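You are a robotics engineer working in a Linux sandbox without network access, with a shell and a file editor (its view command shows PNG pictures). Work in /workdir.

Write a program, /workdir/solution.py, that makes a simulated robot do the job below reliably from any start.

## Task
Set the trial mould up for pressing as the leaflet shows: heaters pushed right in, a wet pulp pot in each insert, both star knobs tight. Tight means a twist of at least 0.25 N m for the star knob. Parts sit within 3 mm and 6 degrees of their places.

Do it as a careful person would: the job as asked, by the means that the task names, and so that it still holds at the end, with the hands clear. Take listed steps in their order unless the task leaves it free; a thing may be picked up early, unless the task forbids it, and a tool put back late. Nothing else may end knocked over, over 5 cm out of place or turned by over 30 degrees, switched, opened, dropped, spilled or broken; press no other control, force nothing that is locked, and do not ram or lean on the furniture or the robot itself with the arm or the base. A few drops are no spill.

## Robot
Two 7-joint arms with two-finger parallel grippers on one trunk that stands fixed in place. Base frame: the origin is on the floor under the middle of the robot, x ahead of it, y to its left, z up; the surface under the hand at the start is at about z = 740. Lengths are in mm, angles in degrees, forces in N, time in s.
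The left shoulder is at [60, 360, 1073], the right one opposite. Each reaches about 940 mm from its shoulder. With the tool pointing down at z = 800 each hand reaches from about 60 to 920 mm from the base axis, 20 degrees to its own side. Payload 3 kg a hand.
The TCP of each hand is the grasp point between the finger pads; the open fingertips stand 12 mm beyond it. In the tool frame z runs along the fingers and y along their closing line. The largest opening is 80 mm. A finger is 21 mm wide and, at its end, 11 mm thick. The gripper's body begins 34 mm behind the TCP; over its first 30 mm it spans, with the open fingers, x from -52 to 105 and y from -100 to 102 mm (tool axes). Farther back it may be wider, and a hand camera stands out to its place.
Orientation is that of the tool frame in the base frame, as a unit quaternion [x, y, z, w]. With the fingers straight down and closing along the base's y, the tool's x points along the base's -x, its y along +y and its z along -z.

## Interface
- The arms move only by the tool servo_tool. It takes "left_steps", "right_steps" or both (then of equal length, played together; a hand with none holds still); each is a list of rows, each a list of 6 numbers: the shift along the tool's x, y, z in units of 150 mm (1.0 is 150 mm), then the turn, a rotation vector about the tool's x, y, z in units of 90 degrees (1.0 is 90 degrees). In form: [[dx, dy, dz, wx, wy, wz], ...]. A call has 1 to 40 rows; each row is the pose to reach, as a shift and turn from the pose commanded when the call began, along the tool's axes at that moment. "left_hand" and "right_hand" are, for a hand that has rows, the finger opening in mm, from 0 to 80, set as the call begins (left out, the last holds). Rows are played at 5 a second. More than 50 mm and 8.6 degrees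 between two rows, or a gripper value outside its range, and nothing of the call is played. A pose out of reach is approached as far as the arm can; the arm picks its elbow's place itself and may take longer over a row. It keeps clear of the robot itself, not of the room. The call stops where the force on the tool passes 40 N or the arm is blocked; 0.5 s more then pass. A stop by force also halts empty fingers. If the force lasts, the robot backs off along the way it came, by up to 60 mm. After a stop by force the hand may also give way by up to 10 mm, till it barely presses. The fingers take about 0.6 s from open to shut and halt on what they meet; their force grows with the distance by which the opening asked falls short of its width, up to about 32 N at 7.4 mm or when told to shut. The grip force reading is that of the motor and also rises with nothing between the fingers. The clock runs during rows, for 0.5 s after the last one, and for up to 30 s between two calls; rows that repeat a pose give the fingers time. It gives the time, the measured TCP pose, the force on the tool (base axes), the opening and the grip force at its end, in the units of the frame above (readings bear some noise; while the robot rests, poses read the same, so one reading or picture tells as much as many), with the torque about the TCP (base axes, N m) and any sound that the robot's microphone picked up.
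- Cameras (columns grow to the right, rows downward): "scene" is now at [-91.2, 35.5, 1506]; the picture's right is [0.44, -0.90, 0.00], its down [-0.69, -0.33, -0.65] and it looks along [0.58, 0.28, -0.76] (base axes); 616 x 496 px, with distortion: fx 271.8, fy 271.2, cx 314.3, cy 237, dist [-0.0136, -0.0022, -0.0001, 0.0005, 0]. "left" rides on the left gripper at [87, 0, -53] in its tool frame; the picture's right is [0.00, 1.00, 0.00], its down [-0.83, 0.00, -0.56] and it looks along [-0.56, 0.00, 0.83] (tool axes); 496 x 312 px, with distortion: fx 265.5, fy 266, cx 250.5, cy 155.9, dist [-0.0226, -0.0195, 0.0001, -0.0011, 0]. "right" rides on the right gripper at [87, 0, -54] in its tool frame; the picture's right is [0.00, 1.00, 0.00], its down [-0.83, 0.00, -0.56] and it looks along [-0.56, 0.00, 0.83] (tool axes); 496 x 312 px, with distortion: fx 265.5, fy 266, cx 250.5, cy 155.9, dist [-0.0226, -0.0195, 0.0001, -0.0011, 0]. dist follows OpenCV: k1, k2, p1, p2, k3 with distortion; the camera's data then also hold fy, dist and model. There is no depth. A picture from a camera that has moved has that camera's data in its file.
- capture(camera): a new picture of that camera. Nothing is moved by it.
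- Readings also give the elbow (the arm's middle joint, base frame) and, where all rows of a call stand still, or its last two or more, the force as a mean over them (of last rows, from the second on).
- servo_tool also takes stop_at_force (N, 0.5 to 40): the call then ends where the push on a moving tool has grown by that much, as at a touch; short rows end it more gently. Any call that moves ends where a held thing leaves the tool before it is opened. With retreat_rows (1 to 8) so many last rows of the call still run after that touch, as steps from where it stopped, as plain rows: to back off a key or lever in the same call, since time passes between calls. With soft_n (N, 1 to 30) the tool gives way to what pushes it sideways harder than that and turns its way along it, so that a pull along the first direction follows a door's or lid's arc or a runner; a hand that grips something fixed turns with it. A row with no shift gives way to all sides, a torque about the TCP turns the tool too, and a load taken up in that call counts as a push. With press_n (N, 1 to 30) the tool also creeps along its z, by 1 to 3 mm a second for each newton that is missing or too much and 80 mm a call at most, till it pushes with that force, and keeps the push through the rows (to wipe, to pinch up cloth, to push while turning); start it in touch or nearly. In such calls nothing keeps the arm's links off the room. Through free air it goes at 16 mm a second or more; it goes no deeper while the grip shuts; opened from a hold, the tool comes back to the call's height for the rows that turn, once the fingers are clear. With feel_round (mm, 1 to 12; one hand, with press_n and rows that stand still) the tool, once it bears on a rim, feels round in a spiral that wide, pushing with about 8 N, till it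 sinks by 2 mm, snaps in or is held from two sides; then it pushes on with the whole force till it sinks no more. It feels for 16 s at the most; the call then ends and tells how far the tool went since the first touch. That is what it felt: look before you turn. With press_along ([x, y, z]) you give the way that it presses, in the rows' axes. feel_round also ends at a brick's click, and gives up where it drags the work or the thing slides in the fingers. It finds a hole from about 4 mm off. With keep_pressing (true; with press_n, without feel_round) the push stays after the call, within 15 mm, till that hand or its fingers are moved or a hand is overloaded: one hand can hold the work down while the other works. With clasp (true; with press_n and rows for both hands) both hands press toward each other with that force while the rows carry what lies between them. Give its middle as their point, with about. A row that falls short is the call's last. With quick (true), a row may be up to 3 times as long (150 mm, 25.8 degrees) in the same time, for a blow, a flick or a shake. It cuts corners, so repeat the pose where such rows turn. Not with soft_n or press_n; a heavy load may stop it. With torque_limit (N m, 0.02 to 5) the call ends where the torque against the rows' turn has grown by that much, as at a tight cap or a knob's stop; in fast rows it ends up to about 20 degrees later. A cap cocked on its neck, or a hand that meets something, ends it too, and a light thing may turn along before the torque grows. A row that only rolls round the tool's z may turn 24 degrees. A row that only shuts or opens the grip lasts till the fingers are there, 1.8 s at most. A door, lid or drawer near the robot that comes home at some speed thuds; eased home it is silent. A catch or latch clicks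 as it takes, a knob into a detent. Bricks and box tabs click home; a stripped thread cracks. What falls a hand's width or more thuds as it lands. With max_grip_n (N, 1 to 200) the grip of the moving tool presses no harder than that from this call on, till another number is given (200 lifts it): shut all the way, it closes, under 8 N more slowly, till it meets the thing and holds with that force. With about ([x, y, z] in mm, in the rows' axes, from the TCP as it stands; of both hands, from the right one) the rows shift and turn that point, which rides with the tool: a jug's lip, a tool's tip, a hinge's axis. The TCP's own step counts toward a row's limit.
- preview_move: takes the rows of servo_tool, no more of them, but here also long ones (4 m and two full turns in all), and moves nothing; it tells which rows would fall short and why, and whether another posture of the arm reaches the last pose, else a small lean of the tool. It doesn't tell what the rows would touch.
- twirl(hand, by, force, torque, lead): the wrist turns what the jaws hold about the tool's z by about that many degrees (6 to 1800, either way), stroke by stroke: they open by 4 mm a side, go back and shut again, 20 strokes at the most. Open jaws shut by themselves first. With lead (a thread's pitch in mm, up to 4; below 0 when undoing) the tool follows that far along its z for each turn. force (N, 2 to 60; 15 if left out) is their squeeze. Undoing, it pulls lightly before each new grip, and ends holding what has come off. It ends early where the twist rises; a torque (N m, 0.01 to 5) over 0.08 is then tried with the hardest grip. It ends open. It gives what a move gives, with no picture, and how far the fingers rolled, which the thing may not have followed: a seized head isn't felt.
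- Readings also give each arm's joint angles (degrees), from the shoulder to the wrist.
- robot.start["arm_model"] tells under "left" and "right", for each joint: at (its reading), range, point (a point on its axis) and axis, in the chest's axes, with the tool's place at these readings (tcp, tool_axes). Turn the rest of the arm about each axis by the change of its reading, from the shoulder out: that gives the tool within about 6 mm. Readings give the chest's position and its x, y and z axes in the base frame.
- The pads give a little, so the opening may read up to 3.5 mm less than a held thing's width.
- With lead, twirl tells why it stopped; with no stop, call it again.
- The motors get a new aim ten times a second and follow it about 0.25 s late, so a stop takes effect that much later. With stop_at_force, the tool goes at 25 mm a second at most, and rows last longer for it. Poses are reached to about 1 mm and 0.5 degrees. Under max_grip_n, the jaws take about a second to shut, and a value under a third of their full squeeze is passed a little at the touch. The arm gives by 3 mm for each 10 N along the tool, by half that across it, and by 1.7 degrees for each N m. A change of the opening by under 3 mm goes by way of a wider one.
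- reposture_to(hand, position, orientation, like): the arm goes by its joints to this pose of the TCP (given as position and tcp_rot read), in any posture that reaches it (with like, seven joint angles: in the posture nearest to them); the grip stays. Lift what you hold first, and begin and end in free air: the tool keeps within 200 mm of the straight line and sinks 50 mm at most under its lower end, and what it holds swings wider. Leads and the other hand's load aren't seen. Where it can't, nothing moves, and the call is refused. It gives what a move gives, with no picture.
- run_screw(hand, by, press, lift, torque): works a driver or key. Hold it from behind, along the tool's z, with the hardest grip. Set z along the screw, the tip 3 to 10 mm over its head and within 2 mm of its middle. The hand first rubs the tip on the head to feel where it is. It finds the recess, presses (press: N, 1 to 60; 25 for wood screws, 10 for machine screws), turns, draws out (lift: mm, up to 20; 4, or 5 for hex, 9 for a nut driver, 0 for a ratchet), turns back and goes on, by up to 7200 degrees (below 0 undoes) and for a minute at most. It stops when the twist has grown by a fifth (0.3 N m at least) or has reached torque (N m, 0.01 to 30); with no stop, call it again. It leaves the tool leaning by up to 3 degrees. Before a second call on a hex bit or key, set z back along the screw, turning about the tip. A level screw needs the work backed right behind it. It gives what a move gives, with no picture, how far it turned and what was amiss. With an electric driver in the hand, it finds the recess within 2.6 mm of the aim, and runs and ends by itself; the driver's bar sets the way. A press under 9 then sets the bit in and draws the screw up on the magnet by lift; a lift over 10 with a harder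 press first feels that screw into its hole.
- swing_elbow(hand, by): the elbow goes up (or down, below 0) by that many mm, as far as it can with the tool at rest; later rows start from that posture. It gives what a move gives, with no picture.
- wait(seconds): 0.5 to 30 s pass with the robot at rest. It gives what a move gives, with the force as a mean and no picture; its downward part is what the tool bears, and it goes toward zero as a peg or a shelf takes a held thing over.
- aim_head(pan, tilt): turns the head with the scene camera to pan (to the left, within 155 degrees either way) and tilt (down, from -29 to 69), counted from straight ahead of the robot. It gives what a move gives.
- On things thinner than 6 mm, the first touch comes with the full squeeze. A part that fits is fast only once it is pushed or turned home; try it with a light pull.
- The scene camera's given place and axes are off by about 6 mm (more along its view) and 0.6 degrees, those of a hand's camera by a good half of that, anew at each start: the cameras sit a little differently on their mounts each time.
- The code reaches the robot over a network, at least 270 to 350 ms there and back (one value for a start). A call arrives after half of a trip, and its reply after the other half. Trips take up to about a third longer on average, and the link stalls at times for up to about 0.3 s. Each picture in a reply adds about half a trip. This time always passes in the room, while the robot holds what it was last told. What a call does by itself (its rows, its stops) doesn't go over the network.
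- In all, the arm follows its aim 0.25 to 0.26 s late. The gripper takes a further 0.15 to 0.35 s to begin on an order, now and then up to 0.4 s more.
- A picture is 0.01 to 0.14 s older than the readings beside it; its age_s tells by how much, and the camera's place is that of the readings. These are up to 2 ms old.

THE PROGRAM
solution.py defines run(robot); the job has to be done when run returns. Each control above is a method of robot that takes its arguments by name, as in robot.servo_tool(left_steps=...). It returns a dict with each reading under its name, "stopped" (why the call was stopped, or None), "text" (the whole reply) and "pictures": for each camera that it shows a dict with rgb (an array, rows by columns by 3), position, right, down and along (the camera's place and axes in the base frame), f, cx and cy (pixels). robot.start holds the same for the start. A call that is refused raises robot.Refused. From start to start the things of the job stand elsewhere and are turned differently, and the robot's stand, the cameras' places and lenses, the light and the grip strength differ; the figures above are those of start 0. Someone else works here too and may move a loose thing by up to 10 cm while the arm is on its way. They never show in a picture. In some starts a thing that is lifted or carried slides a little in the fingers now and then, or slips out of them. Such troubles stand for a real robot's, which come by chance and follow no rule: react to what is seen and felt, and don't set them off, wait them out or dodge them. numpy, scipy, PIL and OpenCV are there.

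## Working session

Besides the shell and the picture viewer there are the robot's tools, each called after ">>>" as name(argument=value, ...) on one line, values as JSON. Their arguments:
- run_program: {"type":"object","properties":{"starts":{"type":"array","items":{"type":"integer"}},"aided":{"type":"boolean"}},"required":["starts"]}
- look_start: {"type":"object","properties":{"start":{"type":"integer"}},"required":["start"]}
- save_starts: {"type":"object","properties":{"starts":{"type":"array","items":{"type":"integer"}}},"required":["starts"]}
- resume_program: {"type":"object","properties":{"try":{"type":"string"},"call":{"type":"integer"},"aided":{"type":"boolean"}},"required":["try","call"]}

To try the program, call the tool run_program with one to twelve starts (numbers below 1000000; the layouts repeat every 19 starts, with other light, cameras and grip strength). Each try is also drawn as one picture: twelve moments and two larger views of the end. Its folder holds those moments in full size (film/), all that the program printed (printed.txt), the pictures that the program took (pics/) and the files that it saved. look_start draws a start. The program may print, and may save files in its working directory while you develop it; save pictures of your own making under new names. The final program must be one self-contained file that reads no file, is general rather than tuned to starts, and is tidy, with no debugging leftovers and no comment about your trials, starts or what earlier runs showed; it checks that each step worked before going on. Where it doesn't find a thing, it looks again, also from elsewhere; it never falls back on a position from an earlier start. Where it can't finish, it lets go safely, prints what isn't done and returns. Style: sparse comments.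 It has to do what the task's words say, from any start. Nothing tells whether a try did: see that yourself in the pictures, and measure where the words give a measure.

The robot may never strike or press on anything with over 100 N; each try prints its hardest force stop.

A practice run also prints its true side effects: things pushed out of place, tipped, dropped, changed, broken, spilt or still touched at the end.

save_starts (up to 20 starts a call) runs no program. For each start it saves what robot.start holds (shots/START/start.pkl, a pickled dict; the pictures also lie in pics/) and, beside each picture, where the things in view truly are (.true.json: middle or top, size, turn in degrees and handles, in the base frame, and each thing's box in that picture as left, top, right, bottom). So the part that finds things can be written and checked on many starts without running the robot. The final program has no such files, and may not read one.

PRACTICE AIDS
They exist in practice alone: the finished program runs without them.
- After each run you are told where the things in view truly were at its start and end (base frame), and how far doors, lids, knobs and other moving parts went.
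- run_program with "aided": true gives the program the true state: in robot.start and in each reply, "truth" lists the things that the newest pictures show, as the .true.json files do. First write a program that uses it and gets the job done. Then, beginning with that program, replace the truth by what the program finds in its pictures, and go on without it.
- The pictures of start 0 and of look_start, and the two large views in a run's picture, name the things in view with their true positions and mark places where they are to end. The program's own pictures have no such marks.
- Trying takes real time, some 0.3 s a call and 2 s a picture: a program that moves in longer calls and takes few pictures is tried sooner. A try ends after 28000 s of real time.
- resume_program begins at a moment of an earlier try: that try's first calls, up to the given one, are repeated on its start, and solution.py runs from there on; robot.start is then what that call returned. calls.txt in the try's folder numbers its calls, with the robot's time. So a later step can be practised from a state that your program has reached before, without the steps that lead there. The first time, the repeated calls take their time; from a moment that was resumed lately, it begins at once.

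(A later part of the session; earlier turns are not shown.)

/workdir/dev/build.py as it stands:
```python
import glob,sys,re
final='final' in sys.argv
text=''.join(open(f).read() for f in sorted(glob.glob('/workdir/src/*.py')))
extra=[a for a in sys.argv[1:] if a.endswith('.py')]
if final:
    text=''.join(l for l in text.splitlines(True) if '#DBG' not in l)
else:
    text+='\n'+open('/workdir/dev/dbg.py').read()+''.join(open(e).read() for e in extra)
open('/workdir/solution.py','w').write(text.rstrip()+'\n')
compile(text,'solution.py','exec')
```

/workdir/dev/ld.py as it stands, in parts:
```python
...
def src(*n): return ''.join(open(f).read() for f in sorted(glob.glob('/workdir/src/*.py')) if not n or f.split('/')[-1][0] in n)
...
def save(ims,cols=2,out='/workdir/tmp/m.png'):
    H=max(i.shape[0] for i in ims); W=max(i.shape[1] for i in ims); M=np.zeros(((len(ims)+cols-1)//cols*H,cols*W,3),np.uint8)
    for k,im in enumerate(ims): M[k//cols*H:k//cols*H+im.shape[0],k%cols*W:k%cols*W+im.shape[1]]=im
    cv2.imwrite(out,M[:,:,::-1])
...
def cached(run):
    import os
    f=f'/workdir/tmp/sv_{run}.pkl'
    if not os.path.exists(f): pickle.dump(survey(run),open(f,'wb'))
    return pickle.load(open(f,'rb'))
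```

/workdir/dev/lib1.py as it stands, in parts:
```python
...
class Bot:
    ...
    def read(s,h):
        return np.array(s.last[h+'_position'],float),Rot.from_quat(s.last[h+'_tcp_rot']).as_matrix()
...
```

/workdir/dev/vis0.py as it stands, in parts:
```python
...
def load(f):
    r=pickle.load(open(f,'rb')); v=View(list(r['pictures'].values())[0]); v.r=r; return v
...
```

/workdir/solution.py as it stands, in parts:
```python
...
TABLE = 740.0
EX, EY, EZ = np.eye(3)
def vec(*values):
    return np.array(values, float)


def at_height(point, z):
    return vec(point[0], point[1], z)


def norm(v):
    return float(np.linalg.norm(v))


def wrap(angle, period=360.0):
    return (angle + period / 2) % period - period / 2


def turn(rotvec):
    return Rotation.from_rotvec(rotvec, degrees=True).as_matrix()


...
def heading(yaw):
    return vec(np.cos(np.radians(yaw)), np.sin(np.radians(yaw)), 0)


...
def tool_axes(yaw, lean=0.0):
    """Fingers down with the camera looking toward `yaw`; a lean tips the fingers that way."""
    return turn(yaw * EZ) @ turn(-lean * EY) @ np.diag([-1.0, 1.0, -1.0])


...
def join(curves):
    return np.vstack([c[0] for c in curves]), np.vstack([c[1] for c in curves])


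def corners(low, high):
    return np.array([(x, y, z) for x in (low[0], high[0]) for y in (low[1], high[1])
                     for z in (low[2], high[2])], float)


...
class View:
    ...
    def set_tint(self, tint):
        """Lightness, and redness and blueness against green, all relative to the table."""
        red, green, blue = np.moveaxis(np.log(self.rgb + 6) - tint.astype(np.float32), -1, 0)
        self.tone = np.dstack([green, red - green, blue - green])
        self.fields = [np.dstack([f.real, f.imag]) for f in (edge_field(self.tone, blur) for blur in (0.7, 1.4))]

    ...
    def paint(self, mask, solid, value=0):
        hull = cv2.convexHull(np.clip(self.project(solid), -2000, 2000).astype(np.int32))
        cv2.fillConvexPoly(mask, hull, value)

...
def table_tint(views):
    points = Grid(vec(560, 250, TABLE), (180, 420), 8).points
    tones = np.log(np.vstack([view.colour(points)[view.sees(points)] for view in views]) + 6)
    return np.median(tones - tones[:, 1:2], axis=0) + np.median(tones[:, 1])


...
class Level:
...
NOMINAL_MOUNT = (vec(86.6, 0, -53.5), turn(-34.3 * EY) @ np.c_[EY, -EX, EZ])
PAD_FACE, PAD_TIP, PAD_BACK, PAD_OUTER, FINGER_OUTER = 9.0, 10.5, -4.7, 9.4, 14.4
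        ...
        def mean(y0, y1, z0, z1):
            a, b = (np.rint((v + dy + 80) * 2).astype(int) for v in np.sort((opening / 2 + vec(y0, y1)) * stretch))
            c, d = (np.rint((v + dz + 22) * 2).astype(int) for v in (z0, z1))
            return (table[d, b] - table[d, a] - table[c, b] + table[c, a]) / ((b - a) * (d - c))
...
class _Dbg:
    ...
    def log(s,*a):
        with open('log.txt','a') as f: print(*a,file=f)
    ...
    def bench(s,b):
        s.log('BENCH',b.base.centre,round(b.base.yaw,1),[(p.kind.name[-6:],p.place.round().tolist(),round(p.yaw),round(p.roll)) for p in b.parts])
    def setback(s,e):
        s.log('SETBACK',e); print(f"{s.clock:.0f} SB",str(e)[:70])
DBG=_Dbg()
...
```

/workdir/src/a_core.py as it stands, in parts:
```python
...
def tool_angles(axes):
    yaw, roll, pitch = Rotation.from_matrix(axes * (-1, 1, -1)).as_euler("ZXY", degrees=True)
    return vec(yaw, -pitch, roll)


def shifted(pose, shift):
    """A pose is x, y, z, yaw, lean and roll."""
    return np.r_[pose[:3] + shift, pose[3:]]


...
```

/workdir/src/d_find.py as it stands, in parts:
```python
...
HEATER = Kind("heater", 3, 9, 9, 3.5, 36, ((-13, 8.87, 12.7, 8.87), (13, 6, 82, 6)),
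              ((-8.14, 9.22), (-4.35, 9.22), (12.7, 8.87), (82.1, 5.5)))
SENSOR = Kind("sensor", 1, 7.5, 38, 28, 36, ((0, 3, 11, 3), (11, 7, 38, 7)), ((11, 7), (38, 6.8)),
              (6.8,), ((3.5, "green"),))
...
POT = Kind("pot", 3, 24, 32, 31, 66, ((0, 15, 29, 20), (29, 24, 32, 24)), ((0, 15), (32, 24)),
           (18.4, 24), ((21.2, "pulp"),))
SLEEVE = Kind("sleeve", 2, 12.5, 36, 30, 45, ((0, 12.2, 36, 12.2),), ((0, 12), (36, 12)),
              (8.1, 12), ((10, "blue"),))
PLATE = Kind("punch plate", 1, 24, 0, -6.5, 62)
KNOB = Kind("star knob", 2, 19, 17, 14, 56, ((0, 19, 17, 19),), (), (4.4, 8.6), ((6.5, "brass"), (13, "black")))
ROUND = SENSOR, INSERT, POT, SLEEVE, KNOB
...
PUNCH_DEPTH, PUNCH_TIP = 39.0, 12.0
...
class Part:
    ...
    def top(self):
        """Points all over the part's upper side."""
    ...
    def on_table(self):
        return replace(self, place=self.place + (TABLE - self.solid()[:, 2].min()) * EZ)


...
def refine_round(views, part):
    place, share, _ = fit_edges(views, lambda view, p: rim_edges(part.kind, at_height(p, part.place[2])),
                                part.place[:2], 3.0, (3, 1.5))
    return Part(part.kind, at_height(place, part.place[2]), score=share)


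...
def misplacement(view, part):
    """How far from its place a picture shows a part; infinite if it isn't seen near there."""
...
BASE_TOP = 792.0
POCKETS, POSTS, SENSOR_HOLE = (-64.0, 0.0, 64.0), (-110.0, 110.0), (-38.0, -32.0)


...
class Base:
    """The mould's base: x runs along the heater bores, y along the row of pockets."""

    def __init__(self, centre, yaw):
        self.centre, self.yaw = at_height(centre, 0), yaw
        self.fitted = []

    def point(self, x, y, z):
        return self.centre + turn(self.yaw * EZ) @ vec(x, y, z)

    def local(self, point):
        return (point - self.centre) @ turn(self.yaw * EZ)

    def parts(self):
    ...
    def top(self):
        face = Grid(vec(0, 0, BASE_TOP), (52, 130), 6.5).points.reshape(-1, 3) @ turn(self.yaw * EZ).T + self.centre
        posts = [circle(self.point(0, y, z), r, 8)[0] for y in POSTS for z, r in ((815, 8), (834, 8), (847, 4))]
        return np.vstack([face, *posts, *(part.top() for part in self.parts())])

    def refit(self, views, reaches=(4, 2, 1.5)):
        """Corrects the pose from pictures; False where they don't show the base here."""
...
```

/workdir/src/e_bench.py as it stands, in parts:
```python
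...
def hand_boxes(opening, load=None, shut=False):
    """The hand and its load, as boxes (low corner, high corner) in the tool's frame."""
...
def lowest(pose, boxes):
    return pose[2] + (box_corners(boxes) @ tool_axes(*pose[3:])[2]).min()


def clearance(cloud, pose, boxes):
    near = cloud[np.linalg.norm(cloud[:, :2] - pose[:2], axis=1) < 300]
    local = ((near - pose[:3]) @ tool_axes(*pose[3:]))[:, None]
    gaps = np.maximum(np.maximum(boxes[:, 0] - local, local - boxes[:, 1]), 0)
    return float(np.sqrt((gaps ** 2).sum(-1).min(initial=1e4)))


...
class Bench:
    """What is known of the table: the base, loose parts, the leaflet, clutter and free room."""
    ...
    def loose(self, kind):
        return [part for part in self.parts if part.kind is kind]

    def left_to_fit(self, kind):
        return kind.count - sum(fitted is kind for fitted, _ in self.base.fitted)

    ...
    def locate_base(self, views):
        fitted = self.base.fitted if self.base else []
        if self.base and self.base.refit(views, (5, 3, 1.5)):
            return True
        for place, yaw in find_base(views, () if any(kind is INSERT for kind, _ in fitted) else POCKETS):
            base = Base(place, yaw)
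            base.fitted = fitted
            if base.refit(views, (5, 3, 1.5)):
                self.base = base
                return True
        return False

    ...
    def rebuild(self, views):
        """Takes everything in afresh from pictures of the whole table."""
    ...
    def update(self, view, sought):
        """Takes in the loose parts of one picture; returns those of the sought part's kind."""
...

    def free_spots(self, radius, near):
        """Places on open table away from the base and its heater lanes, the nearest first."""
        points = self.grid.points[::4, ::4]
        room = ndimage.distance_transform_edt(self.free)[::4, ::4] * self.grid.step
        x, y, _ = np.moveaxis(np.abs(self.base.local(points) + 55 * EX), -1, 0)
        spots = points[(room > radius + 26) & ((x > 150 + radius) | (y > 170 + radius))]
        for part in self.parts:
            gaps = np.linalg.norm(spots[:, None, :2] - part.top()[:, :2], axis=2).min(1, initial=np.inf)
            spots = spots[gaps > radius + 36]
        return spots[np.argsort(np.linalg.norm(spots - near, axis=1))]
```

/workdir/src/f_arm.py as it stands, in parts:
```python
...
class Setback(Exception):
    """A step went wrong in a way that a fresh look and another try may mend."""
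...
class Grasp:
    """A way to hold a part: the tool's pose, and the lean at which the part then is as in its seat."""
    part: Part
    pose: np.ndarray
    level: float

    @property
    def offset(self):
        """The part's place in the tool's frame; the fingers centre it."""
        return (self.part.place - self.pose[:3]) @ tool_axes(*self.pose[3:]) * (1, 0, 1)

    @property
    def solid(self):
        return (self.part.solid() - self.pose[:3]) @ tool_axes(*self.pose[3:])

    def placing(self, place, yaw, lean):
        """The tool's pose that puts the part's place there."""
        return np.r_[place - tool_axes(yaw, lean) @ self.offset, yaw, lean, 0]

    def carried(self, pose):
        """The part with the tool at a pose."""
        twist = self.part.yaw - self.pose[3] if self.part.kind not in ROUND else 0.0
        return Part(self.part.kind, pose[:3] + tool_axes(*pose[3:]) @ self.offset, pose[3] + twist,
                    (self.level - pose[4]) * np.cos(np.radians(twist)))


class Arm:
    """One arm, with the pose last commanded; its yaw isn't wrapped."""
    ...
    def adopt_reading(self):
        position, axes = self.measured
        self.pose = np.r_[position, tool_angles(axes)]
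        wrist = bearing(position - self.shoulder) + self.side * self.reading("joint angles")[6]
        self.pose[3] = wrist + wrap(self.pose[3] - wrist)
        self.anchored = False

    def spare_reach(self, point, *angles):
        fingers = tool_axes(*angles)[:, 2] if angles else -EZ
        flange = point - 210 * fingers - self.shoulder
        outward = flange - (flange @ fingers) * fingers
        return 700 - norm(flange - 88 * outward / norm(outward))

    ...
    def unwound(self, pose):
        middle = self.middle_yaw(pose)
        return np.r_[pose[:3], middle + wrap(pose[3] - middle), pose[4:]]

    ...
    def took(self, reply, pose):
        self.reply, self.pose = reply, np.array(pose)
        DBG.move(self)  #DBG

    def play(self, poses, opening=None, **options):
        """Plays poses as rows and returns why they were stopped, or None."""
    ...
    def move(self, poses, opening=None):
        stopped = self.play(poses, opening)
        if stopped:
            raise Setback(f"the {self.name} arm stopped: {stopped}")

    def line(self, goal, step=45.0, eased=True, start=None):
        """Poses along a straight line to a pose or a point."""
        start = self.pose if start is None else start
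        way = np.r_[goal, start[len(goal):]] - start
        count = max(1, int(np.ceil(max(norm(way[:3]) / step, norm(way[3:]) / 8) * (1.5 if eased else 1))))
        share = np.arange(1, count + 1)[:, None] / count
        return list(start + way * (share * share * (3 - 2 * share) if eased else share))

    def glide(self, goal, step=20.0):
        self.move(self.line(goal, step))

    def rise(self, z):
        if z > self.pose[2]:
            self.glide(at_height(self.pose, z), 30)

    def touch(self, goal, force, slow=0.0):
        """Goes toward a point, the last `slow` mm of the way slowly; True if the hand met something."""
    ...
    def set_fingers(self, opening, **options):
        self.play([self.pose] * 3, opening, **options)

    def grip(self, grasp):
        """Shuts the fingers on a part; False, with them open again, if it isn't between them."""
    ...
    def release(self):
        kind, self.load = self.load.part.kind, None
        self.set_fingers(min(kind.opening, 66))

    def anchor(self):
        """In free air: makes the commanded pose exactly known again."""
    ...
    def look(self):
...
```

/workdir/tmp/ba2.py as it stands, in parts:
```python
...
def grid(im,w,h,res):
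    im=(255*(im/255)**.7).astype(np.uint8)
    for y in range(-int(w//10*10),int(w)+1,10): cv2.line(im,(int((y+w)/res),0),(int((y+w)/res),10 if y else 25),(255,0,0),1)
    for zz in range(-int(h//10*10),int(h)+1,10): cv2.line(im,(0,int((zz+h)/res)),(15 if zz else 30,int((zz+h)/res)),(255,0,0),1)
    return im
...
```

View /workdir/tmp/m.png

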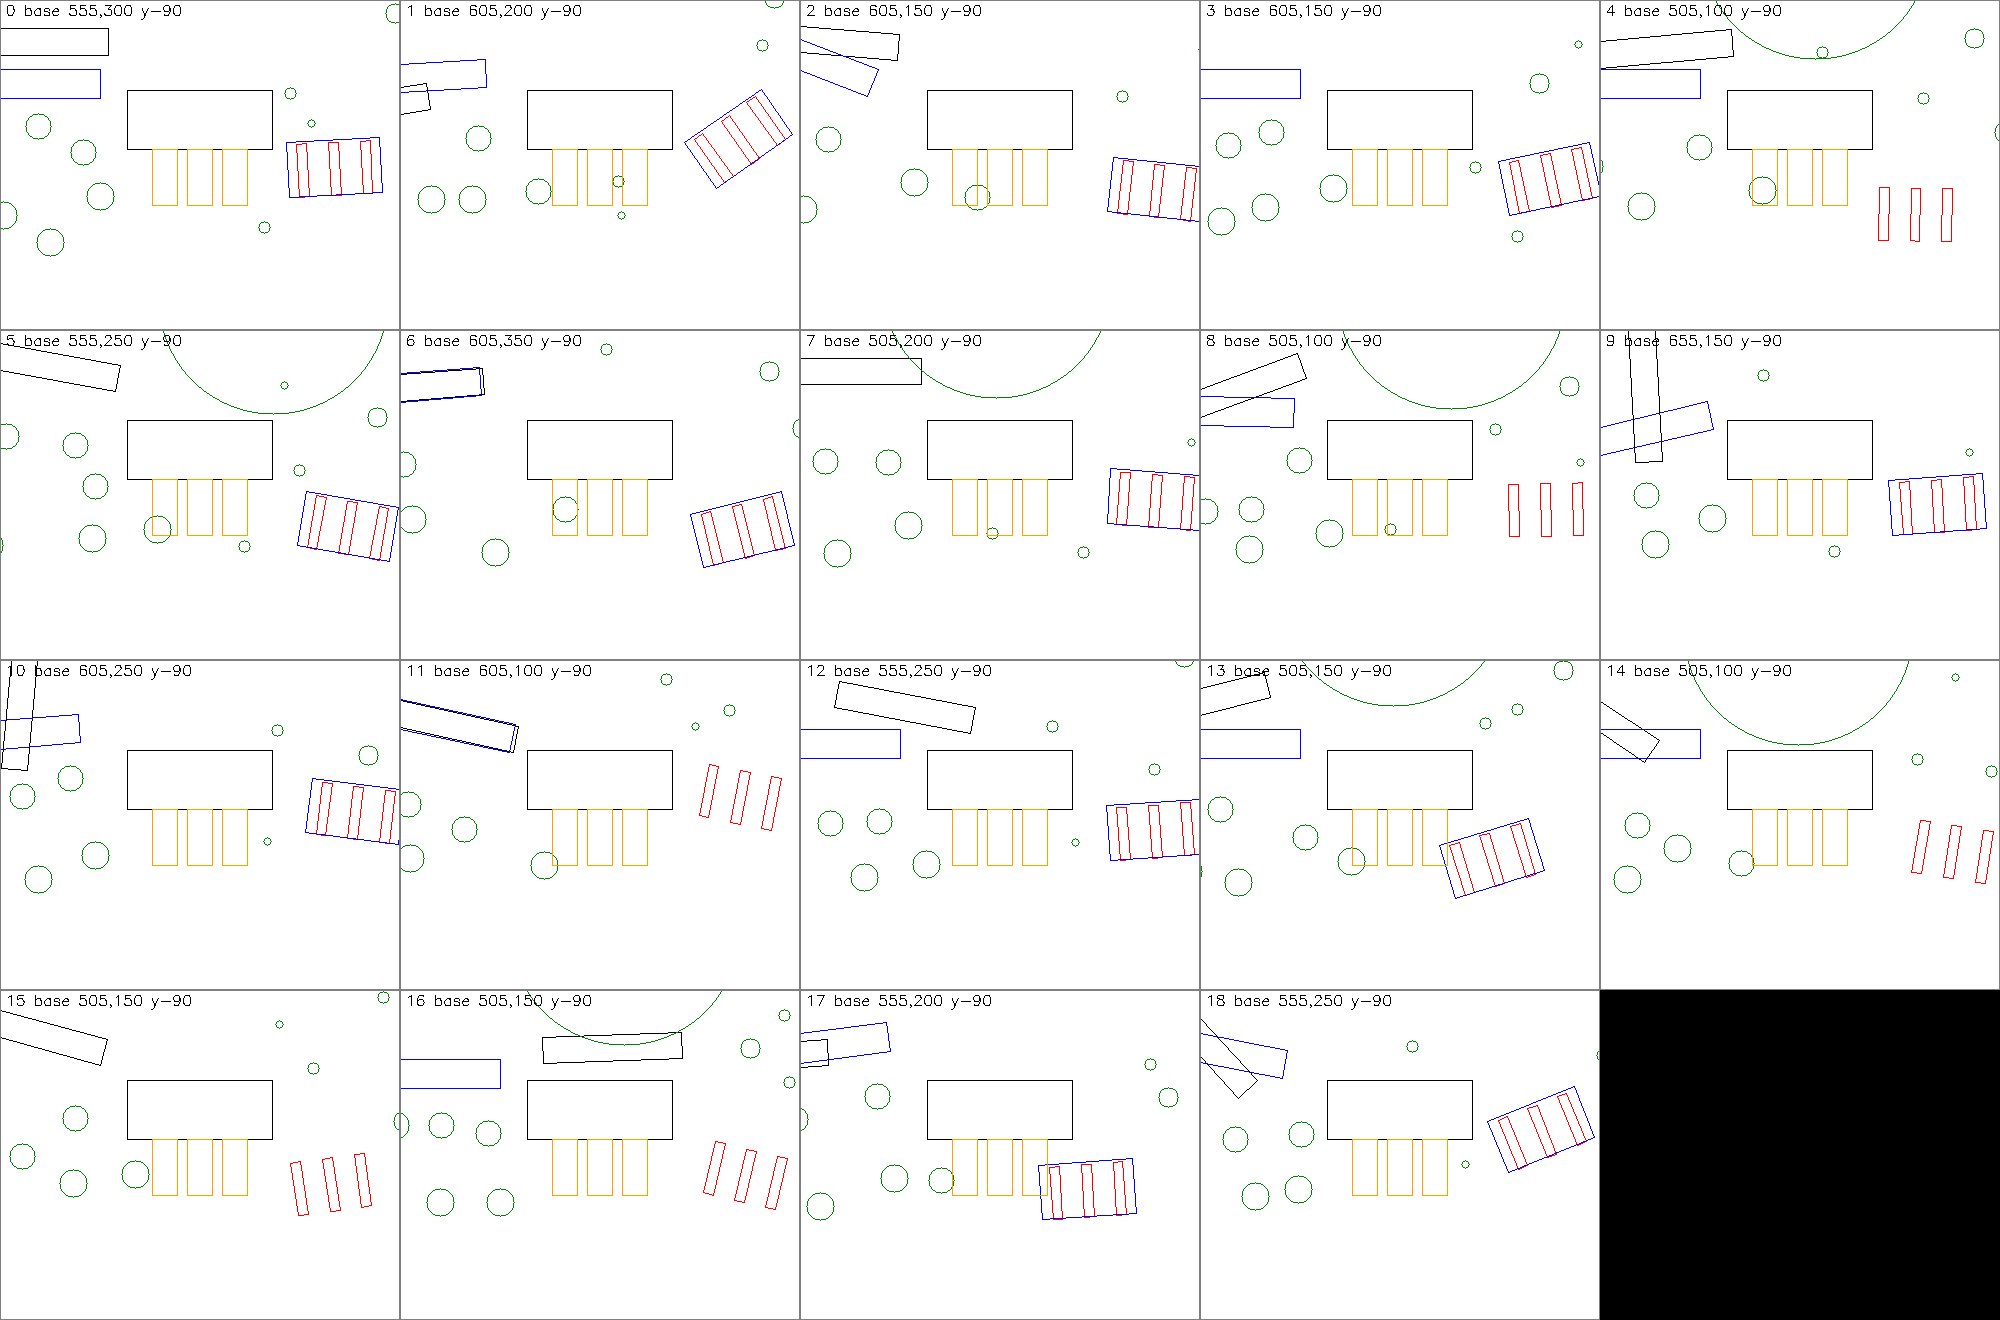

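```bash
cd /workdir && cat > src/g_job.py <<'E'
# ---------------------------------------------------------------- handling

# The right camera's x, y, z, the lean and the opening; the left one goes 600 mm beside it.
SURVEY = ((350, -250, 1070, -34, 80), (470, -250, 1070, -24, 20), (580, -250, 1100, -14, 80),
          (580, 50, 1100, -14, 20), (470, 50, 1070, -24, 80), (350, 50, 1070, -34, 20))
SURVEY_SHIFTS = vec(0, 0, 0), vec(-20, 90, 0), vec(-10, -90, 0)
PARKED = {"left": vec(392, 650, 980, 0, 0, 0), "right": vec(400, -500, 980, 0, 0, 0)}
PAD = np.array([((-9, 0, PAD_BACK), (9, 0, PAD_TIP))])
DETOUR = 60.0


def grasps(part):
    """Ways to take a part, each with a cost of its own."""
    kind, up = part.kind, part.axes[:, 2]
    if kind is PLATE:
        ways = product((0, 180), (0,), (0, -10, 10, -18, 18), (0, -15, 15, -30, 30))
    elif kind is HEATER:
        ways = product((0, 180), (0, 12, 24), (0, -12, 12, -22, 22), (0,))
    elif part.tipped:
        ways = [(90 - 90 * sign, lean + sign * part.pitch, 0, kind.height - 6) for sign in (1, -1) for lean in (-50, 0, 24)]
    else:
        ways = product(range(0, 360, 10), (0, 12), (0,), (kind.grip,))
    for twist, level, roll, along in ways:
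        axes, target = part.axes @ tool_axes(twist, level, roll), part.place + along * part.axis
        offset = {HEATER: -kind.grip * axes[:, 2], PLATE: (kind.grip + abs(roll) / 4) * up}.get(kind, 0)
        pose = np.r_[target + offset, tool_angles(axes)]
        pose[2] += max(0, TABLE + 1.5 - lowest(pose, hand_boxes(kind.opening)))
        if lowest(pose, PAD) < target[2] - 2:
            grasp = Grasp(part, pose, level)
            cost = DETOUR * (grasp.upright_lean is None and abs(level) > 45) if part.tipped else level
            yield cost + 1.5 * abs(roll) + abs(along) * (kind is PLATE), grasp


class Handler:
    """Looks over the bench, and takes parts up and puts them down."""

    def __init__(self, robot):
        self.robot, self.bench = robot, Bench()
        self.arms = Arm(robot, "left"), Arm(robot, "right")
        self.calibrated, self.surveys, self.failed_grasps = False, 0, []

    @property
    def base(self):
        return self.bench.base

    def travel(self, arm, pose, opening=None):
        """Up, across over everything, and down to a pose."""
        arm.anchor()
        pose = arm.unwound(pose)
        boxes = hand_boxes(max(arm.width, opening or 0), arm.load and arm.load.solid, shut=True)
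        route = self.bench.route(arm.pose, pose, boxes, 18 if arm.load else 26)
        arm.move(arm.line(route[0], 25) + list(route[1:]) + arm.line(pose, 28, start=route[-1]), opening)

    def park(self, arm):
        if norm(arm.pose - PARKED[arm.name]) > 20:
            self.travel(arm, PARKED[arm.name])

    def engage(self, arm):
        for other in self.arms:
            if other is not arm:
                self.park(other)
        return arm

    def handier_arm(self, point):
        return self.engage(min(self.arms, key=lambda arm: abs(arm.spare_reach(point) - 300)))

    def survey(self):
        """Takes in the whole table, each time from other places."""
        for arm in self.arms:
            arm.anchor()
            if self.base:
                self.park(arm)
        views, shift = {arm: [] for arm in self.arms}, SURVEY_SHIFTS[self.surveys % len(SURVEY_SHIFTS)]
        self.surveys += 1
        for x, y, z, lean, opening in SURVEY:
            right = np.r_[vec(x, y, z) + shift - tool_axes(0, lean) @ NOMINAL_MOUNT[0], 0, lean, 0]
            goals = shifted(right, 600 * EY), right
            paths = [arm.line(goal) for arm, goal in zip(self.arms, goals)]
            count = max(4, *map(len, paths)) + 2
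            rows = {f"{arm.name}_steps": arm.rows((path + path[-1:] * count)[:count]) for arm, path in zip(self.arms, paths)}
            reply = self.robot.servo_tool(left_hand=opening, right_hand=opening, **rows)
            for arm, goal in zip(self.arms, goals):
                arm.took(reply, goal)
                if reply["stopped"]:
                    arm.adopt_reading()
                views[arm].append(arm.look())
        if not self.calibrated:
            self.calibrate(views)
        views = sum(views.values(), [])
        if not self.bench.locate_base(views):
            raise Setback("the mould's base isn't seen")
        self.bench.rebuild(views)
        DBG.bench(self.bench)  #DBG

    def calibrate(self, views):
        mounts = {arm: calibrate(views[arm]) for arm in self.arms}
        if not all(mounts.values()):
            raise Setback("the fingers aren't seen clearly")
        for arm, mount in mounts.items():
            for view in views[arm]:
                view.place(mount)
            arm.mount, arm.tint = mount, table_tint(views[arm])
            for view in views[arm]:
                view.set_tint(arm.tint)
        self.calibrated = True

    def work_yaw(self, arm, kind):
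        return self.base.yaw - 90 * arm.side * (kind is not HEATER)

    def seating(self, arm, grasp):
        """The tool's pose with the part in its next seat, or None if this hold allows none."""
        kind = grasp.part.kind
        place, yaw = self.base.point(*self.base.next_seat(kind)), self.work_yaw(arm, kind)
        if grasp.level == 0 and not (kind is HEATER and abs(wrap(grasp.part.yaw - grasp.pose[3])) > 90):
            pose = arm.unwound(grasp.placing(place, yaw, 0))
            return pose if arm.strain(pose) < 8 else None
        if kind is not SENSOR or abs(grasp.level) > 70:
            return None
        cloud, boxes = self.bench.cloud(grasp.part), hand_boxes(kind.opening)
        poses = [arm.unwound(grasp.placing(place, yaw + twist, grasp.level)) for twist in range(0, 360, 15)]
        rooms = [(min(clearance(cloud, shifted(pose, 10 * EZ), boxes), 14) - arm.strain(pose), pose)
                 for pose in poses if arm.strain(pose) < 4]
        room, pose = max(rooms, key=lambda option: option[0], default=(0, None))
        return pose if room > 9 else None

    def best_grasp(self, parts, settled=False):
        """Cost, arm and grasp of the best way to take one of the parts; a settled hand would rather stay."""
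        options = []
        for part in parts:
            kind = part.kind
            cloud, boxes = self.bench.cloud(part, clutter=kind is not HEATER), hand_boxes(kind.opening)
            for cost, grasp in grasps(part):
                room = clearance(cloud, grasp.pose, boxes)
                cost += 30 * max(0, 7 - room) + 3 * max(0, 14 - room) + 40 * sum(map(grasp.resembles, self.failed_grasps))
                for arm in self.arms:
                    held = replace(grasp, pose=arm.unwound(grasp.pose))
                    change = held.approach - arm.pose
                    effort = (max(arm.strain(held.pose), arm.strain(held.approach)) + norm(change[:3]) / 150
                              + abs(held.pose[3] - self.work_yaw(arm, kind)) / 30 + settled * min(norm(change), 25))
                    if effort < np.inf:
                        options.append((cost + effort, arm, held))
        options.sort(key=lambda option: option[0])
        for cost, arm, grasp in options:
            if cost > options[0][0] + DETOUR:
                break
            if self.seating(arm, grasp) is not None:
                return cost, arm, grasp
        return (options[0][0] + DETOUR, *options[0][1:]) if options else (np.inf, None, None)

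    def sight(self, arm, part):
        """The part as a look from close by shows it, or one from higher up."""
        for lift in (0, 110):
            arm.rise(arm.pose[2] + lift)
            view = arm.look()
            shown = self.bench.update(view, part)
            if shown:
                break
        else:
            raise Setback(f"the {part.kind.name} isn't where it was")
        seen = min(shown, key=lambda other: norm(other.middle - part.middle))
        if part.kind in ROUND and not seen.tipped:
            seen.place = refine_round([view], seen).place
        DBG.log("sight", part.kind.name, seen.place, seen.place - part.place, round(seen.score, 2), np.array([seen.yaw, seen.pitch, seen.roll]))  #DBG
        seen.pitch, seen.roll = (angle * (abs(angle) > 1.5) for angle in (seen.pitch, seen.roll))
        return seen

    def pick(self, parts):
        """Takes up one of the parts; returns the arm that holds it."""
        settled = False
        for _ in range(12):
            if parts[0].kind is PLATE and parts[0].tipped:
                parts, settled = [self.right_plate(parts[0])], False
                continue
            cost, arm, grasp = self.best_grasp(parts, settled)
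            if not grasp:
                raise Setback(f"the {parts[0].kind.name} is out of reach")
            DBG.log("grasp", arm.name, grasp.part.kind.name, grasp.pose, grasp.level, round(cost))  #DBG
            change = grasp.approach - arm.pose
            if not settled or norm(change[:3]) > 12 or norm(change[3:]) > 8:
                self.travel(self.engage(arm), grasp.approach, grasp.part.kind.opening)
                parts, settled = [self.sight(arm, grasp.part)], True
                continue
            arm.glide(grasp.approach + 0.2 * (grasp.pose - grasp.approach), 10)
            if not arm.touch(grasp.pose, 6) and arm.grip(grasp):
                self.bench.parts.remove(grasp.part)
                arm.look()  #DBG
                return arm
            DBG.setback("grasp failed")  #DBG
            self.failed_grasps.append(grasp.pose)
            arm.glide(grasp.approach)
            settled = False
        raise Setback(f"the {parts[0].kind.name} can't be taken up")

    def resting_place(self, arm):
        """A pose for putting the held part on free table, from where it is best taken up again."""
        grasp, options = arm.load, []
        lean = grasp.pose[4] if grasp.upright_lean is None else grasp.upright_lean
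        cloud, boxes = self.bench.cloud(), hand_boxes(grasp.part.kind.opening, grasp.solid)
        near = at_height(0.7 * self.base.centre + 0.3 * arm.position, TABLE)
        for spot, twist in product(self.bench.free_spots(grasp.part.kind.radius, near)[::5], (0, 45, -45, 90, -90, 135, -135, 180)):
            part = grasp.carried(np.r_[spot, arm.pose[3] + twist, lean, 0]).on_table()
            pose = arm.unwound(grasp.placing(part.place, arm.pose[3] + twist, lean))
            if arm.strain(pose) < 3 and self.bench.is_free(part.top()) and clearance(cloud, pose, boxes) > 12:
                part = part if part.tipped else replace(part, pitch=0.0).on_table()
                options.append((self.best_grasp([part])[0], len(options), pose, part))
                if options[-1][0] < 20 + DETOUR * part.tipped * (part.kind is not SENSOR) or len(options) == 60:
                    break
        if not options:
            raise Setback("there is no free room on the table")
        return min(options)[2:]

    def set_down(self, arm):
        pose, part = self.resting_place(arm)
        DBG.log("set down", part.kind.name, pose, part.place, part.yaw, part.pitch)  #DBG
        self.travel(arm, shifted(pose, 18 * EZ))
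        arm.touch(shifted(pose, -6 * EZ), 3, slow=12)
        arm.release()
        self.bench.parts.append(part)
        arm.rise(pose[2] + 48)
        return part

    def fetch(self, parts):
        """Takes up a part in a hold that allows seating it, by way of the table if need be."""
        for _ in range(4):
            arm = self.pick(parts)
            if self.seating(arm, arm.load) is not None:
                return arm
            parts = [self.set_down(arm)]
        raise Setback(f"the {parts[0].kind.name} can't be brought to its seat")

    def right_plate(self, plate):
        """Tips a plate that lies on a long edge back onto its punches, with the shut fingertips."""
        def stroke(yaw):
            pivot, push = vec(0, -PUNCH_TIP, -PUNCH_DEPTH), heading(plate.yaw + 90)
            foot = at_height(plate.place + plate.axes @ pivot, TABLE)
            tips = [foot + replace(plate, roll=roll).axes @ (18 * EY - pivot) for roll in np.linspace(plate.roll, 8, 16)]
            poses = [np.r_[tip - 9.5 * push + 11 * EZ, yaw, 0, 0] for tip in tips]
            return [shifted(poses[0], -14 * push)] + poses, replace(plate, place=foot - turn(plate.yaw * EZ) @ pivot, roll=0.0)

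        options = [(max(arm.strain(arm.unwound(pose)) for pose in stroke(plate.yaw + twist)[0]) - twist / 20, arm, twist)
                   for arm in self.arms for twist in (90, -90)]
        strain, arm, twist = min(options, key=lambda option: option[0])
        if strain == np.inf:
            raise Setback("the punch plate lies on its edge, out of reach")
        self.travel(self.engage(arm), shifted(stroke(plate.yaw + twist)[0][0], 80 * EZ), 80)
        expected, plate = plate, self.sight(arm, plate)
        if not plate.tipped or norm(plate.place - expected.place) > 15 or abs(wrap(plate.yaw - expected.yaw)) > 10:
            return plate
        poses, righted = stroke(arm.unwound(np.r_[plate.place, plate.yaw + twist, 0, 0])[3])
        arm.move(arm.line(shifted(poses[0], 40 * EZ), 15), 0)
        if not arm.touch(poses[0], 5):
            arm.play(arm.line(poses[1], 4, False) + poses[2:], stop_at_force=15)
        arm.rise(arm.pose[2] + 50)
        self.bench.parts[self.bench.parts.index(plate)] = righted
        return righted


# ---------------------------------------------------------------- the job

LANE_START = -142.0
LEAD_IN = {SENSOR: 20, INSERT: 21, POT: 35, SLEEVE: 64, PLATE: 36, KNOB: 18}
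TOLERANCE = 3.0


class Job(Handler):
    def view_base(self, arm, kind, y):
        spot = (-75, y / 2, 895) if kind is HEATER else (0, y + 35 * arm.side, 915)
        self.travel(arm, np.r_[self.base.point(*spot), self.work_yaw(arm, kind), 0, 0], 80)
        return arm.look()

    def inspect(self, arm, kind, seat):
        """Looks at the base afresh and tells how far a part is from its seat."""
        view = self.view_base(arm, kind, seat[1])
        self.base.fitted.append((kind, seat))
        found, part = self.bench.locate_base([view]), self.base.parts()[-1]
        self.base.fitted.pop()
        if not found:
            raise Setback("the mould's base isn't seen")
        return misplacement(view, part)

    def present(self, kind, parts=None):
        """Fetches a part and looks at the base from over its seat; returns the arm and its pose with the part home."""
        parts = parts or self.bench.loose(kind)
        if not parts:
            raise Setback(f"no {kind.name} is seen")
        arm = self.fetch(parts)
        self.travel(arm, np.r_[at_height(self.seating(arm, arm.load), 900), self.work_yaw(arm, kind), 0, 0])
        if kind is not PLATE:
            view = arm.look()
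            view.paint(view.clear, arm.load.carried(arm.pose).solid(3))
            self.base.refit([view])
        home = self.seating(arm, arm.load)
        if home is None:
            raise Setback(f"the {kind.name} can't be brought to its seat")
        if kind is not HEATER:
            if arm.load.level:
                self.travel(arm, shifted(home, 70 * EZ))
            arm.glide(shifted(home, LEAD_IN[kind] * EZ))
        return arm, home

    def clear_lane(self, y):
        """Moves parts out of the way to a bore, all but one heater, which it returns."""
        boxes = hand_boxes(HEATER.opening, corners((-82, -9, -6), (13, 9, 13)))
        lane = [np.r_[self.base.point(x, y, 767), self.base.yaw, 0, 0] for x in np.linspace(LANE_START, -110, 4)]
        for _ in range(6):
            blocking = [part for part in self.bench.parts if min(clearance(part.top(), pose, boxes) for pose in lane) < 10]
            others = [part for part in blocking if part.kind is not HEATER]
            if not others and len(blocking) < 2:
                return blocking
            self.set_down(self.pick((others or blocking)[:1]))
        raise Setback("the way to the heater bores isn't clear")

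    def sweep_lane(self, y):
        """Eases a holder that juts into the way to a bore aside, with the shut fingertips."""
        x, across, _ = (self.base.local(self.bench.clutter) - y * EY).T
        jutting = across[(x > LANE_START - 14) & (x < -88) & (abs(across) < 25)]
        DBG.log("jutting", len(jutting))  #DBG
        if len(jutting) < 6:
            return False
        side = np.sign(jutting.mean())
        edge = max((side * jutting).min(), -6)
        arm = self.handier_arm(self.base.point(LANE_START, y, TABLE))
        for x in np.linspace(-100, LANE_START, 3):
            start, end = (self.base.point(x, y + side * offset, TABLE + 15) for offset in (edge - 24, 18))
            self.travel(arm, np.r_[start + 30 * EZ, self.base.yaw, 0, 0], 0)
            if not arm.touch(start, 4):
                arm.touch(end, 12)
                arm.glide(start)
        self.survey()
        return True

    def fit_heater(self, seat):
        x, y, _ = seat
        in_lane = self.clear_lane(y)
        if self.sweep_lane(y):
            in_lane = self.clear_lane(y)
        arm, home = self.present(HEATER, in_lane)

        def at(head, dy=0.0, dz=0.0):
            return shifted(home, turn(self.base.yaw * EZ) @ vec(head - x, dy, dz))

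        def depth():
            return x + (arm.position - home[:3]) @ heading(self.base.yaw)

        self.travel(arm, at(LANE_START, dz=35))
        if arm.touch(at(LANE_START), 5):
            raise Setback("the heater met something before the base")
        for dy, dz in ((0, 0), (0, 3), (0, -3), (3, 0), (-3, 0), (0, 6), (3, 4), (-3, 4), (3, -3), (-3, -3), (0, 9), (0, -6)):
            if dy or dz:
                arm.glide(at(LANE_START + 3, dy, dz), 5)
            if not arm.touch(at(-120, dy, dz), 5, slow=16) or depth() > -126:
                break
            arm.glide(arm.position - 6 * heading(self.base.yaw), 6)
        else:
            raise Setback("the heater doesn't find its bore")
        arm.touch(at(-76), 14)
        if depth() < -100:
            arm.touch(at(LANE_START), 20)
            raise Setback("the heater sticks in its bore")
        arm.release()
        arm.glide(self.behind_heater(seat, x - depth()), 15)
        arm.set_fingers(0)
        self.push_heater(arm, seat)
        return arm

    def behind_heater(self, seat, out):
        return np.r_[self.base.point(*seat + vec(-32 - out, 0, 9)), self.base.yaw, 0, 0]

    def push_heater(self, arm, seat, out=None):
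        """Pushes a heater home with the shut fingertips, going behind it first if told how far it is out."""
        if out is not None:
            self.travel(arm, shifted(self.behind_heater(seat, out), 35 * EZ), 0)
            if arm.touch(self.behind_heater(seat, out), 5):
                raise Setback("the fingers met something behind the heater")
        arm.touch(self.behind_heater(seat, -17), 18, slow=14)
        arm.glide(arm.position - 14 * heading(self.base.yaw), 10)
        arm.rise(815)

    def fit_upright(self, kind):
        arm, home = self.present(kind)
        if kind is POT:
            if not arm.touch(shifted(home, -2 * EZ), 3, slow=18) or arm.pose[2] > home[2] + 14:
                raise Setback("the pot doesn't go into its insert")
        else:
            force = 12 if kind is PLATE else 8
            arm.touch(shifted(home, -7 * EZ), force, slow=11)
            for search in ({}, {"feel_round": 5}, {"feel_round": 8}):
                if arm.pose[2] > home[2] + 3.5:
                    arm.play([arm.pose] * 4, press_n=10, press_along=(-EZ @ arm.axes).tolist(), **search)
                    arm.touch(at_height(arm.pose, min(home[2], arm.pose[2]) - 7), force, slow=11)
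            if arm.pose[2] > home[2] + 4.5:
                raise Setback(f"the {kind.name} doesn't go home")
        arm.release()
        arm.rise(890)
        return arm

    def fit_knob(self):
        arm, home = self.present(KNOB)
        if not arm.touch(home, 4, slow=16):
            raise Setback("the star knob doesn't meet its post")
        arm.load = None
        self.tighten(arm)
        return arm

    def tighten(self, arm, seat=None):
        """Screws down the knob that is in the fingers, or the one that is on a given post."""
        if seat is not None:
            home = np.r_[self.base.point(*seat) + KNOB.grip * EZ, self.work_yaw(arm, KNOB), 0, 0]
            self.travel(arm, shifted(home, 40 * EZ), KNOB.opening)
            arm.touch(shifted(home, 3 * EZ), 4)
        tight = False
        for _ in range(7):
            reply = self.robot.twirl(hand=arm.name, by=900, force=15, torque=0.4, lead=1.25)
            arm.took(reply, arm.pose)
            arm.adopt_reading()
            tight = "rose to the torque" in (reply["stopped"] or "")
            if tight:
                break
        arm.rise(900)
        if not tight:
            raise Setback("the star knob doesn't get tight")

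    def mend(self, kind, seat):
        """Finishes a part that is already on its way into its seat; returns the arm used, or None."""
        arm = self.handier_arm(self.base.point(*seat))
        off = self.inspect(arm, kind, seat)
        if kind is KNOB and off < 10:
            self.tighten(arm, seat)
        elif kind is HEATER and off < np.inf:
            self.push_heater(arm, seat, off)
        elif off > TOLERANCE:
            return None
        return arm

    def free_hands(self):
        for arm in self.arms:
            if self.base and arm.pose[2] < 890:
                arm.rise(arm.pose[2] + 50)
            if arm.load:
                self.set_down(arm)

    def advance(self, kind, again):
        """Fits the next part of a kind and sees that it sits right."""
        if again or not self.base:
            self.free_hands()
            self.survey()
        if kind is HEATER and not again:
            self.base.put_off_lanes_near([heater.place for heater in self.bench.loose(HEATER)])
        seat = self.base.next_seat(kind)
        DBG.log("STEP", len(self.base.fitted), kind.name, seat)  #DBG
        arm = self.mend(kind, seat) if again else None
        if not arm:
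            arm = self.fit_heater(seat) if kind is HEATER else self.fit_knob() if kind is KNOB else self.fit_upright(kind)
        if self.inspect(arm, kind, seat) > TOLERANCE:
            raise Setback(f"the {kind.name} isn't seen in its seat")
        self.base.fitted.append((kind, seat))

    def review(self, again):
        """Sees that the heaters and the sensor are still home."""
        if again:
            self.free_hands()
        arm = self.handier_arm(self.base.point(0, 0, BASE_TOP))
        view = self.view_base(arm, HEATER, (0, -60, 60)[again % 3])
        self.base.refit([view])
        for (kind, seat), part in zip(self.base.fitted, self.base.parts()):
            off = misplacement(view, part) if kind in (HEATER, SENSOR) else 0
            if off > TOLERANCE:
                if kind is HEATER and off < np.inf:
                    self.push_heater(arm, seat, off)
                raise Setback(f"a {kind.name} isn't seen in its seat any more")

    def leave(self, again):
        if again < 3:
            self.free_hands()
        for arm in self.arms if self.base else ():
            self.park(arm)

    def persist(self, step, *arguments):
        """Tries a step several times; returns what still went wrong, or None."""
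        for again in range(6):
            try:
                return step(*arguments, again)
            except (Setback, self.robot.Refused) as setback:
                trouble = setback
                DBG.setback(setback)  #DBG
        return trouble


def run(robot):
    job = Job(robot)
    steps = [kind for kind in SEATS for _ in range(kind.count)]
    for done, kind in enumerate(steps):
        trouble = job.persist(job.advance, kind)
        if trouble:
            print(f"Stopped, as {trouble}. Not fitted: {', '.join(kind.name for kind in steps[done:])}.")
            break
    else:
        trouble = job.persist(job.review)
        print(f"Not sure of the result: {trouble}." if trouble else "The mould is set up for pressing.")
    trouble = job.persist(job.leave)
    if trouble:
        print(f"The hands aren't parked: {trouble}.")
E
python3 - <<'E'
import re
p='/workdir/src/d_find.py'; s=open(p).read()
s=s.replace('''POCKETS, POSTS, SENSOR_HOLE = (-64.0, 0.0, 64.0), (-110.0, 110.0), (-38.0, -32.0)
''','''POCKETS, POSTS = (-64.0, 0.0, 64.0), (-110.0, 110.0)
# In the leaflet's order.
SEATS = {HEATER: [(-63.0, y, 764.0) for y in POCKETS], SENSOR: [(-38.0, -32.0, 781.0)],
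         INSERT: [(0.0, y, 780.0) for y in POCKETS], POT: [(0.0, y, 794.0) for y in POCKETS],
         SLEEVE: [(0.0, y, BASE_TOP) for y in POSTS], PLATE: [(0.0, 0.0, 838.0)], KNOB: [(0.0, y, 838.0) for y in POSTS]}
''')
s=s.replace('''    def __init__(self, centre, yaw):
        self.centre, self.yaw = at_height(centre, 0), yaw
        self.fitted = []
''','''    def __init__(self, centre, yaw):
        self.centre, self.yaw = at_height(centre, 0), yaw
        self.fitted, self.seats = [], dict(SEATS)

    def next_seat(self, kind):
        return next(seat for seat in self.seats[kind] if (kind, seat) not in self.fitted)

    def put_off_lanes_near(self, points):
        self.seats[HEATER] = sorted(SEATS[HEATER], key=lambda seat: -sum(norm(self.point(*seat) - p) for p in points))
''')
open(p,'w').write(s)
p='/workdir/src/e_bench.py'; s=open(p).read()
s=s.replace('''        fitted = self.base.fitted if self.base else []
        if self.base and self.base.refit(views, (5, 3, 1.5)):
            return True
        for place, yaw in find_base(views, () if any(kind is INSERT for kind, _ in fitted) else POCKETS):
            base = Base(place, yaw)
            base.fitted = fitted
''','''        if self.base and self.base.refit(views, (5, 3, 1.5)):
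            return True
        for place, yaw in find_base(views, () if self.base and self.left_to_fit(INSERT) < INSERT.count else POCKETS):
            base = Base(place, yaw)
            if self.base:
                base.fitted, base.seats = self.base.fitted, self.base.seats
''')
s=s.replace('''    def free_spots(self, radius, near):''','''    def is_free(self, points):
        cells = np.rint((points - self.grid.points[0, 0])[:, :2] / self.grid.step).astype(int)
        return self.free[tuple(np.clip(cells, 0, np.array(self.free.shape) - 1).T)].all()

    def free_spots(self, radius, near):''')
open(p,'w').write(s)
p='/workdir/src/f_arm.py'; s=open(p).read()
s=s.replace('''    def placing(self, place, yaw, lean):''','''    @property
    def approach(self):
        return shifted(self.pose, -(70 if self.part.kind is PLATE else 48) * tool_axes(*self.pose[3:])[:, 2])

    @property
    def upright_lean(self):
        """The lean at which the part can be left on the table as it is in its seat, or None."""
        lean = float(np.clip(self.level, -56, 28))
        return lean if abs(lean - self.level) < (3 if self.part.kind is SENSOR else 13) else None

    def resembles(self, pose):
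        change = self.pose - pose
        return norm(change[:3]) < 12 and abs(wrap(change[3], 180)) < 25 and norm(change[4:]) < 6

    def placing(self, place, yaw, lean):''')
s=s.replace("norm(way[3:]) / 8)","norm(way[3:]) / 7.2)")
open(p,'w').write(s)
E
python3 dev/build.py && wc -l solution.py
```

```text
1689 solution.py
```

```bash
cd /workdir && cat > tmp/smoke.py <<'E'
import sys
exec(open('/workdir/dev/ld.py').read()); exec(src())
class R:
    class Refused(Exception): pass
    start={'left_position':[392,650,980],'left_tcp_rot':[0,1,0,0],'left_joint angles':[0]*7,'left_gripper_width':80,'right_position':[400,-500,980],'right_tcp_rot':[0,1,0,0],'right_joint angles':[0]*7,'right_gripper_width':80}
np.set_printoptions(precision=0,suppress=True,linewidth=200)
for run in sys.argv[1:]:
    V,T=survey(run)
    j=Job(R); t=time.time()
    j.bench.locate_base(V); j.bench.rebuild(V)
    print(run,'rebuild',round(time.time()-t,1),j.base.centre,len(j.bench.parts))
    for y in POCKETS:
        x, across, _ = (j.base.local(j.bench.clutter) - y * EY).T
        print(' jut',y,len(across[(x > LANE_START - 14) & (x < -88) & (abs(across) < 25)]),end='')
    print()
    for p in j.bench.parts:
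        t=time.time(); c,arm,g=j.best_grasp([p])
        if c>12 or p.kind is PLATE:
            print('  ',p.kind.name,p.place,round(p.yaw),round(p.pitch,1),round(p.roll,1),'cost',round(c),arm and arm.name,g and g.pose,g and g.level,round(time.time()-t,2))
        if g and c>=60 and not p.tipped:
            arm.load=g; keep=arm.pose; arm.pose=g.pose; j.bench.parts.remove(p); t=time.time()
            pose,q=j.resting_place(arm); print('      rest',pose,q.place,round(q.yaw),round(j.best_grasp([q])[0]),round(time.time()-t,1))
            j.bench.parts.insert(0,p); arm.load=None; arm.pose=keep
E
python3 tmp/smoke.py 023_start32 023_start35 023_start36 020_start20
```

```text
023_start32 rebuild 17.7 [504. 150.   0.] 15
 jut -64.0 28 jut 0.0 0 jut 64.0 0
   heater [326. -29. 764.] 20 0.0 0.0 cost 13 right [326. -29. 767.  20.  -0.   0.] 0 0.03
   heater [343. -84. 764.] 19 0.0 0.0 cost 13 right [343. -84. 767.  19.  -0.   0.] 0 0.03
   insert [319. 444. 740.] 0 0.0 0.0 cost 89 left [ 319.  444.  770. -160.   12.    0.] 12 0.11
      rest [ 488.  384.  770. -160.   12.    0.] [488. 384. 740.] -160 9 0.4
   punch plate [646. 512. 777.] -76 -0.5 0.2 cost 44 left [646. 512. 775. -76.   0. -18.] 0 0.13
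023_start35 rebuild 14.3 [505. 150.   0.] 15
 jut -64.0 0 jut 0.0 0 jut 64.0 0
   heater [ 337. -163.  764.] -10 0.0 0.0 cost 13 right [ 337. -163.  767.  -10.   -0.    0.] 0 0.03
   heater [ 350. -107.  764.] -13 0.0 0.0 cost 13 right [ 350. -107.  767.  -13.   -0.    0.] 0 0.03
   insert [334. 439. 740.] 0 0.0 0.0 cost 78 left [ 334.  439.  770. -140.   12.    0.] 12 0.11
      rest [664. 352. 770. -50.  12.   0.] [664. 352. 740.] -50 4 0.6
   punch plate [617. 127. 779.] -88 0.4 0.2 cost 37 left [617. 127. 775. -88.  -0. -10.] 0 0.2
023_start36 rebuild 16.3 [556. 200.   0.] 15
 jut -64.0 53 jut 0.0 0 jut 64.0 0
   heater [379. -20. 764.] 5 -0.0 0.0 cost 12 right [379. -20. 767.   5.   0.   0.] 0 0.03
   heater [375.  38. 764.] 4 -0.0 0.0 cost 12 right [375.  38. 768.   4.   0.   0.] 0 0.04
   sensor [786. -75. 740.] 0 0.0 0.0 cost 20 right [786. -75. 768.  70.  12.   0.] 12 0.26
   punch plate [653. 640. 785.] -87 -4.3 0.1 cost 2 left [653. 639. 779. -87.   4.   0.] 0 0.1
020_start20 rebuild 21.3 [605. 200.   0.] 15
 jut -64.0 0 jut 0.0 0 jut 64.0 0
   heater [542. -73. 764.] 35 -0.0 0.0 cost 14 right [542. -73. 767.  35.   0.   0.] 0 0.04
   heater [508. -28. 764.] 35 0.0 0.0 cost 15 right [508. -28. 767.  35.  -0.  -0.] 0 0.04
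   sleeve [740. -94. 740.] 0 0.0 0.0 cost 76 right [740. -94. 770.  80.  12.   0.] 12 0.27
      rest [648.  16. 770.  80.  12.   0.] [648.  16. 740.] 80 10 0.6
   star knob [ 827. -119.  740.] 0 0.0 0.0 cost 148 right [ 827. -119.  755.   60.   12.    0.] 12 0.24
      rest [ 680. -160.  755.  105.   12.    0.] [ 680. -160.  740.] 105 1 0.5Traceback (most recent call last):
  File "/workdir/tmp/smoke.py", line 19, in <module>
    print('  ',p.kind.name,p.place,round(p.yaw),round(p.pitch,1),round(p.roll,1),'cost',round(c),arm and arm.name,g and g.pose,g and g.level,round(time.time()-t,2))
                                                                                        ~~~~~^^^
OverflowError: cannot convert float infinity to integer
```

```bash
cd /workdir && grep -h "out of reach\|fell short" runs/02*/log.txt | cut -c1-330 | sed 's/ r \[.*\] w/ w/' | head -12; cat > tmp/s2.py <<'E'
exec(open('/workdir/tmp/smoke.py').read().split('for run in')[0])
ims=[]
for run in sys.argv[1:]:
    V,T=cached(run)
    j=Job(R); j.bench.locate_base(V); j.bench.rebuild(V); b=j.bench
    pickle.dump(b,open(f'/workdir/tmp/b_{run}.pkl','wb'))
    im=np.dstack([b.free*90+60]*3).astype(np.uint8); im=cv2.resize(im,None,fx=2,fy=2,interpolation=0)
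    def put(P,c):
        for p in P:
            i,k=((p-b.grid.points[0,0])[:2]/2).astype(int)
            if 0<=i<im.shape[0] and 0<=k<im.shape[1]: im[i,k]=c
    put(b.clutter,(255,0,0)); put(b.wall,(255,255,255)); put(b.base.top(),(0,255,255))
    for p in b.parts: put(p.top(),(255,255,0))
    ims.append(np.ascontiguousarray(im[::-1,::-1]))
save(ims,2)
E
rm -f tmp/sv_023* tmp/sv_020_start20.pkl; python3 tmp/s2.py 023_start32 023_start35 023_start36 020_start20
```

```text
SETBACK the right arm stopped: fell short
  M 556.9 l play<move<travel<park aim [417.5 620.8 863.5] 88 0 d [ 13.6 -15.    1.9] w 0.1 31.2 ['left hand out of reach, approached as far as the arm can: row 22 (row 22: joint 7 at its end (1 is at the shou']
  M 558.0 l play<move<travel<park aim [392. 650. 980.] 0 0 d [  39.1  -43.7 -116.2] w 0.1 30.6 ['left hand out of reach, approached as far as the arm can: row 1 (row 1: joint 7 at its end (1 is at the should']
SETBACK the left arm stopped: fell short
  M 561.8 l play<move<travel<park aim [392. 650. 980.] 0 0 d [ 38.9 -44.2 -66.3] w 0.1 31.0 ['left hand out of reach, approached as far as the arm can: row 2 (row 2: joint 2, 7 at its end (1 is at the sho']
SETBACK the left arm stopped: fell short
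  M 564.3 l play<move<travel<park aim [392. 650. 980.] 0 0 d [ 38.9 -45.2 -65.5] w 0.1 30.8 ['left hand out of reach, approached as far as the arm can: row 2 (row 2: joint 2, 7 at its end (1 is at the sho']
SETBACK the left arm stopped: fell short
  M 566.6 l play<move<travel<park aim [392. 650. 980.] 0 0 d [ 39.2 -45.6 -65.4] w 0.1 31.4 ['left hand out of reach, approached as far as the arm can: row 2 (row 2: joint 2, 7 at its end (1 is at the sho']
```

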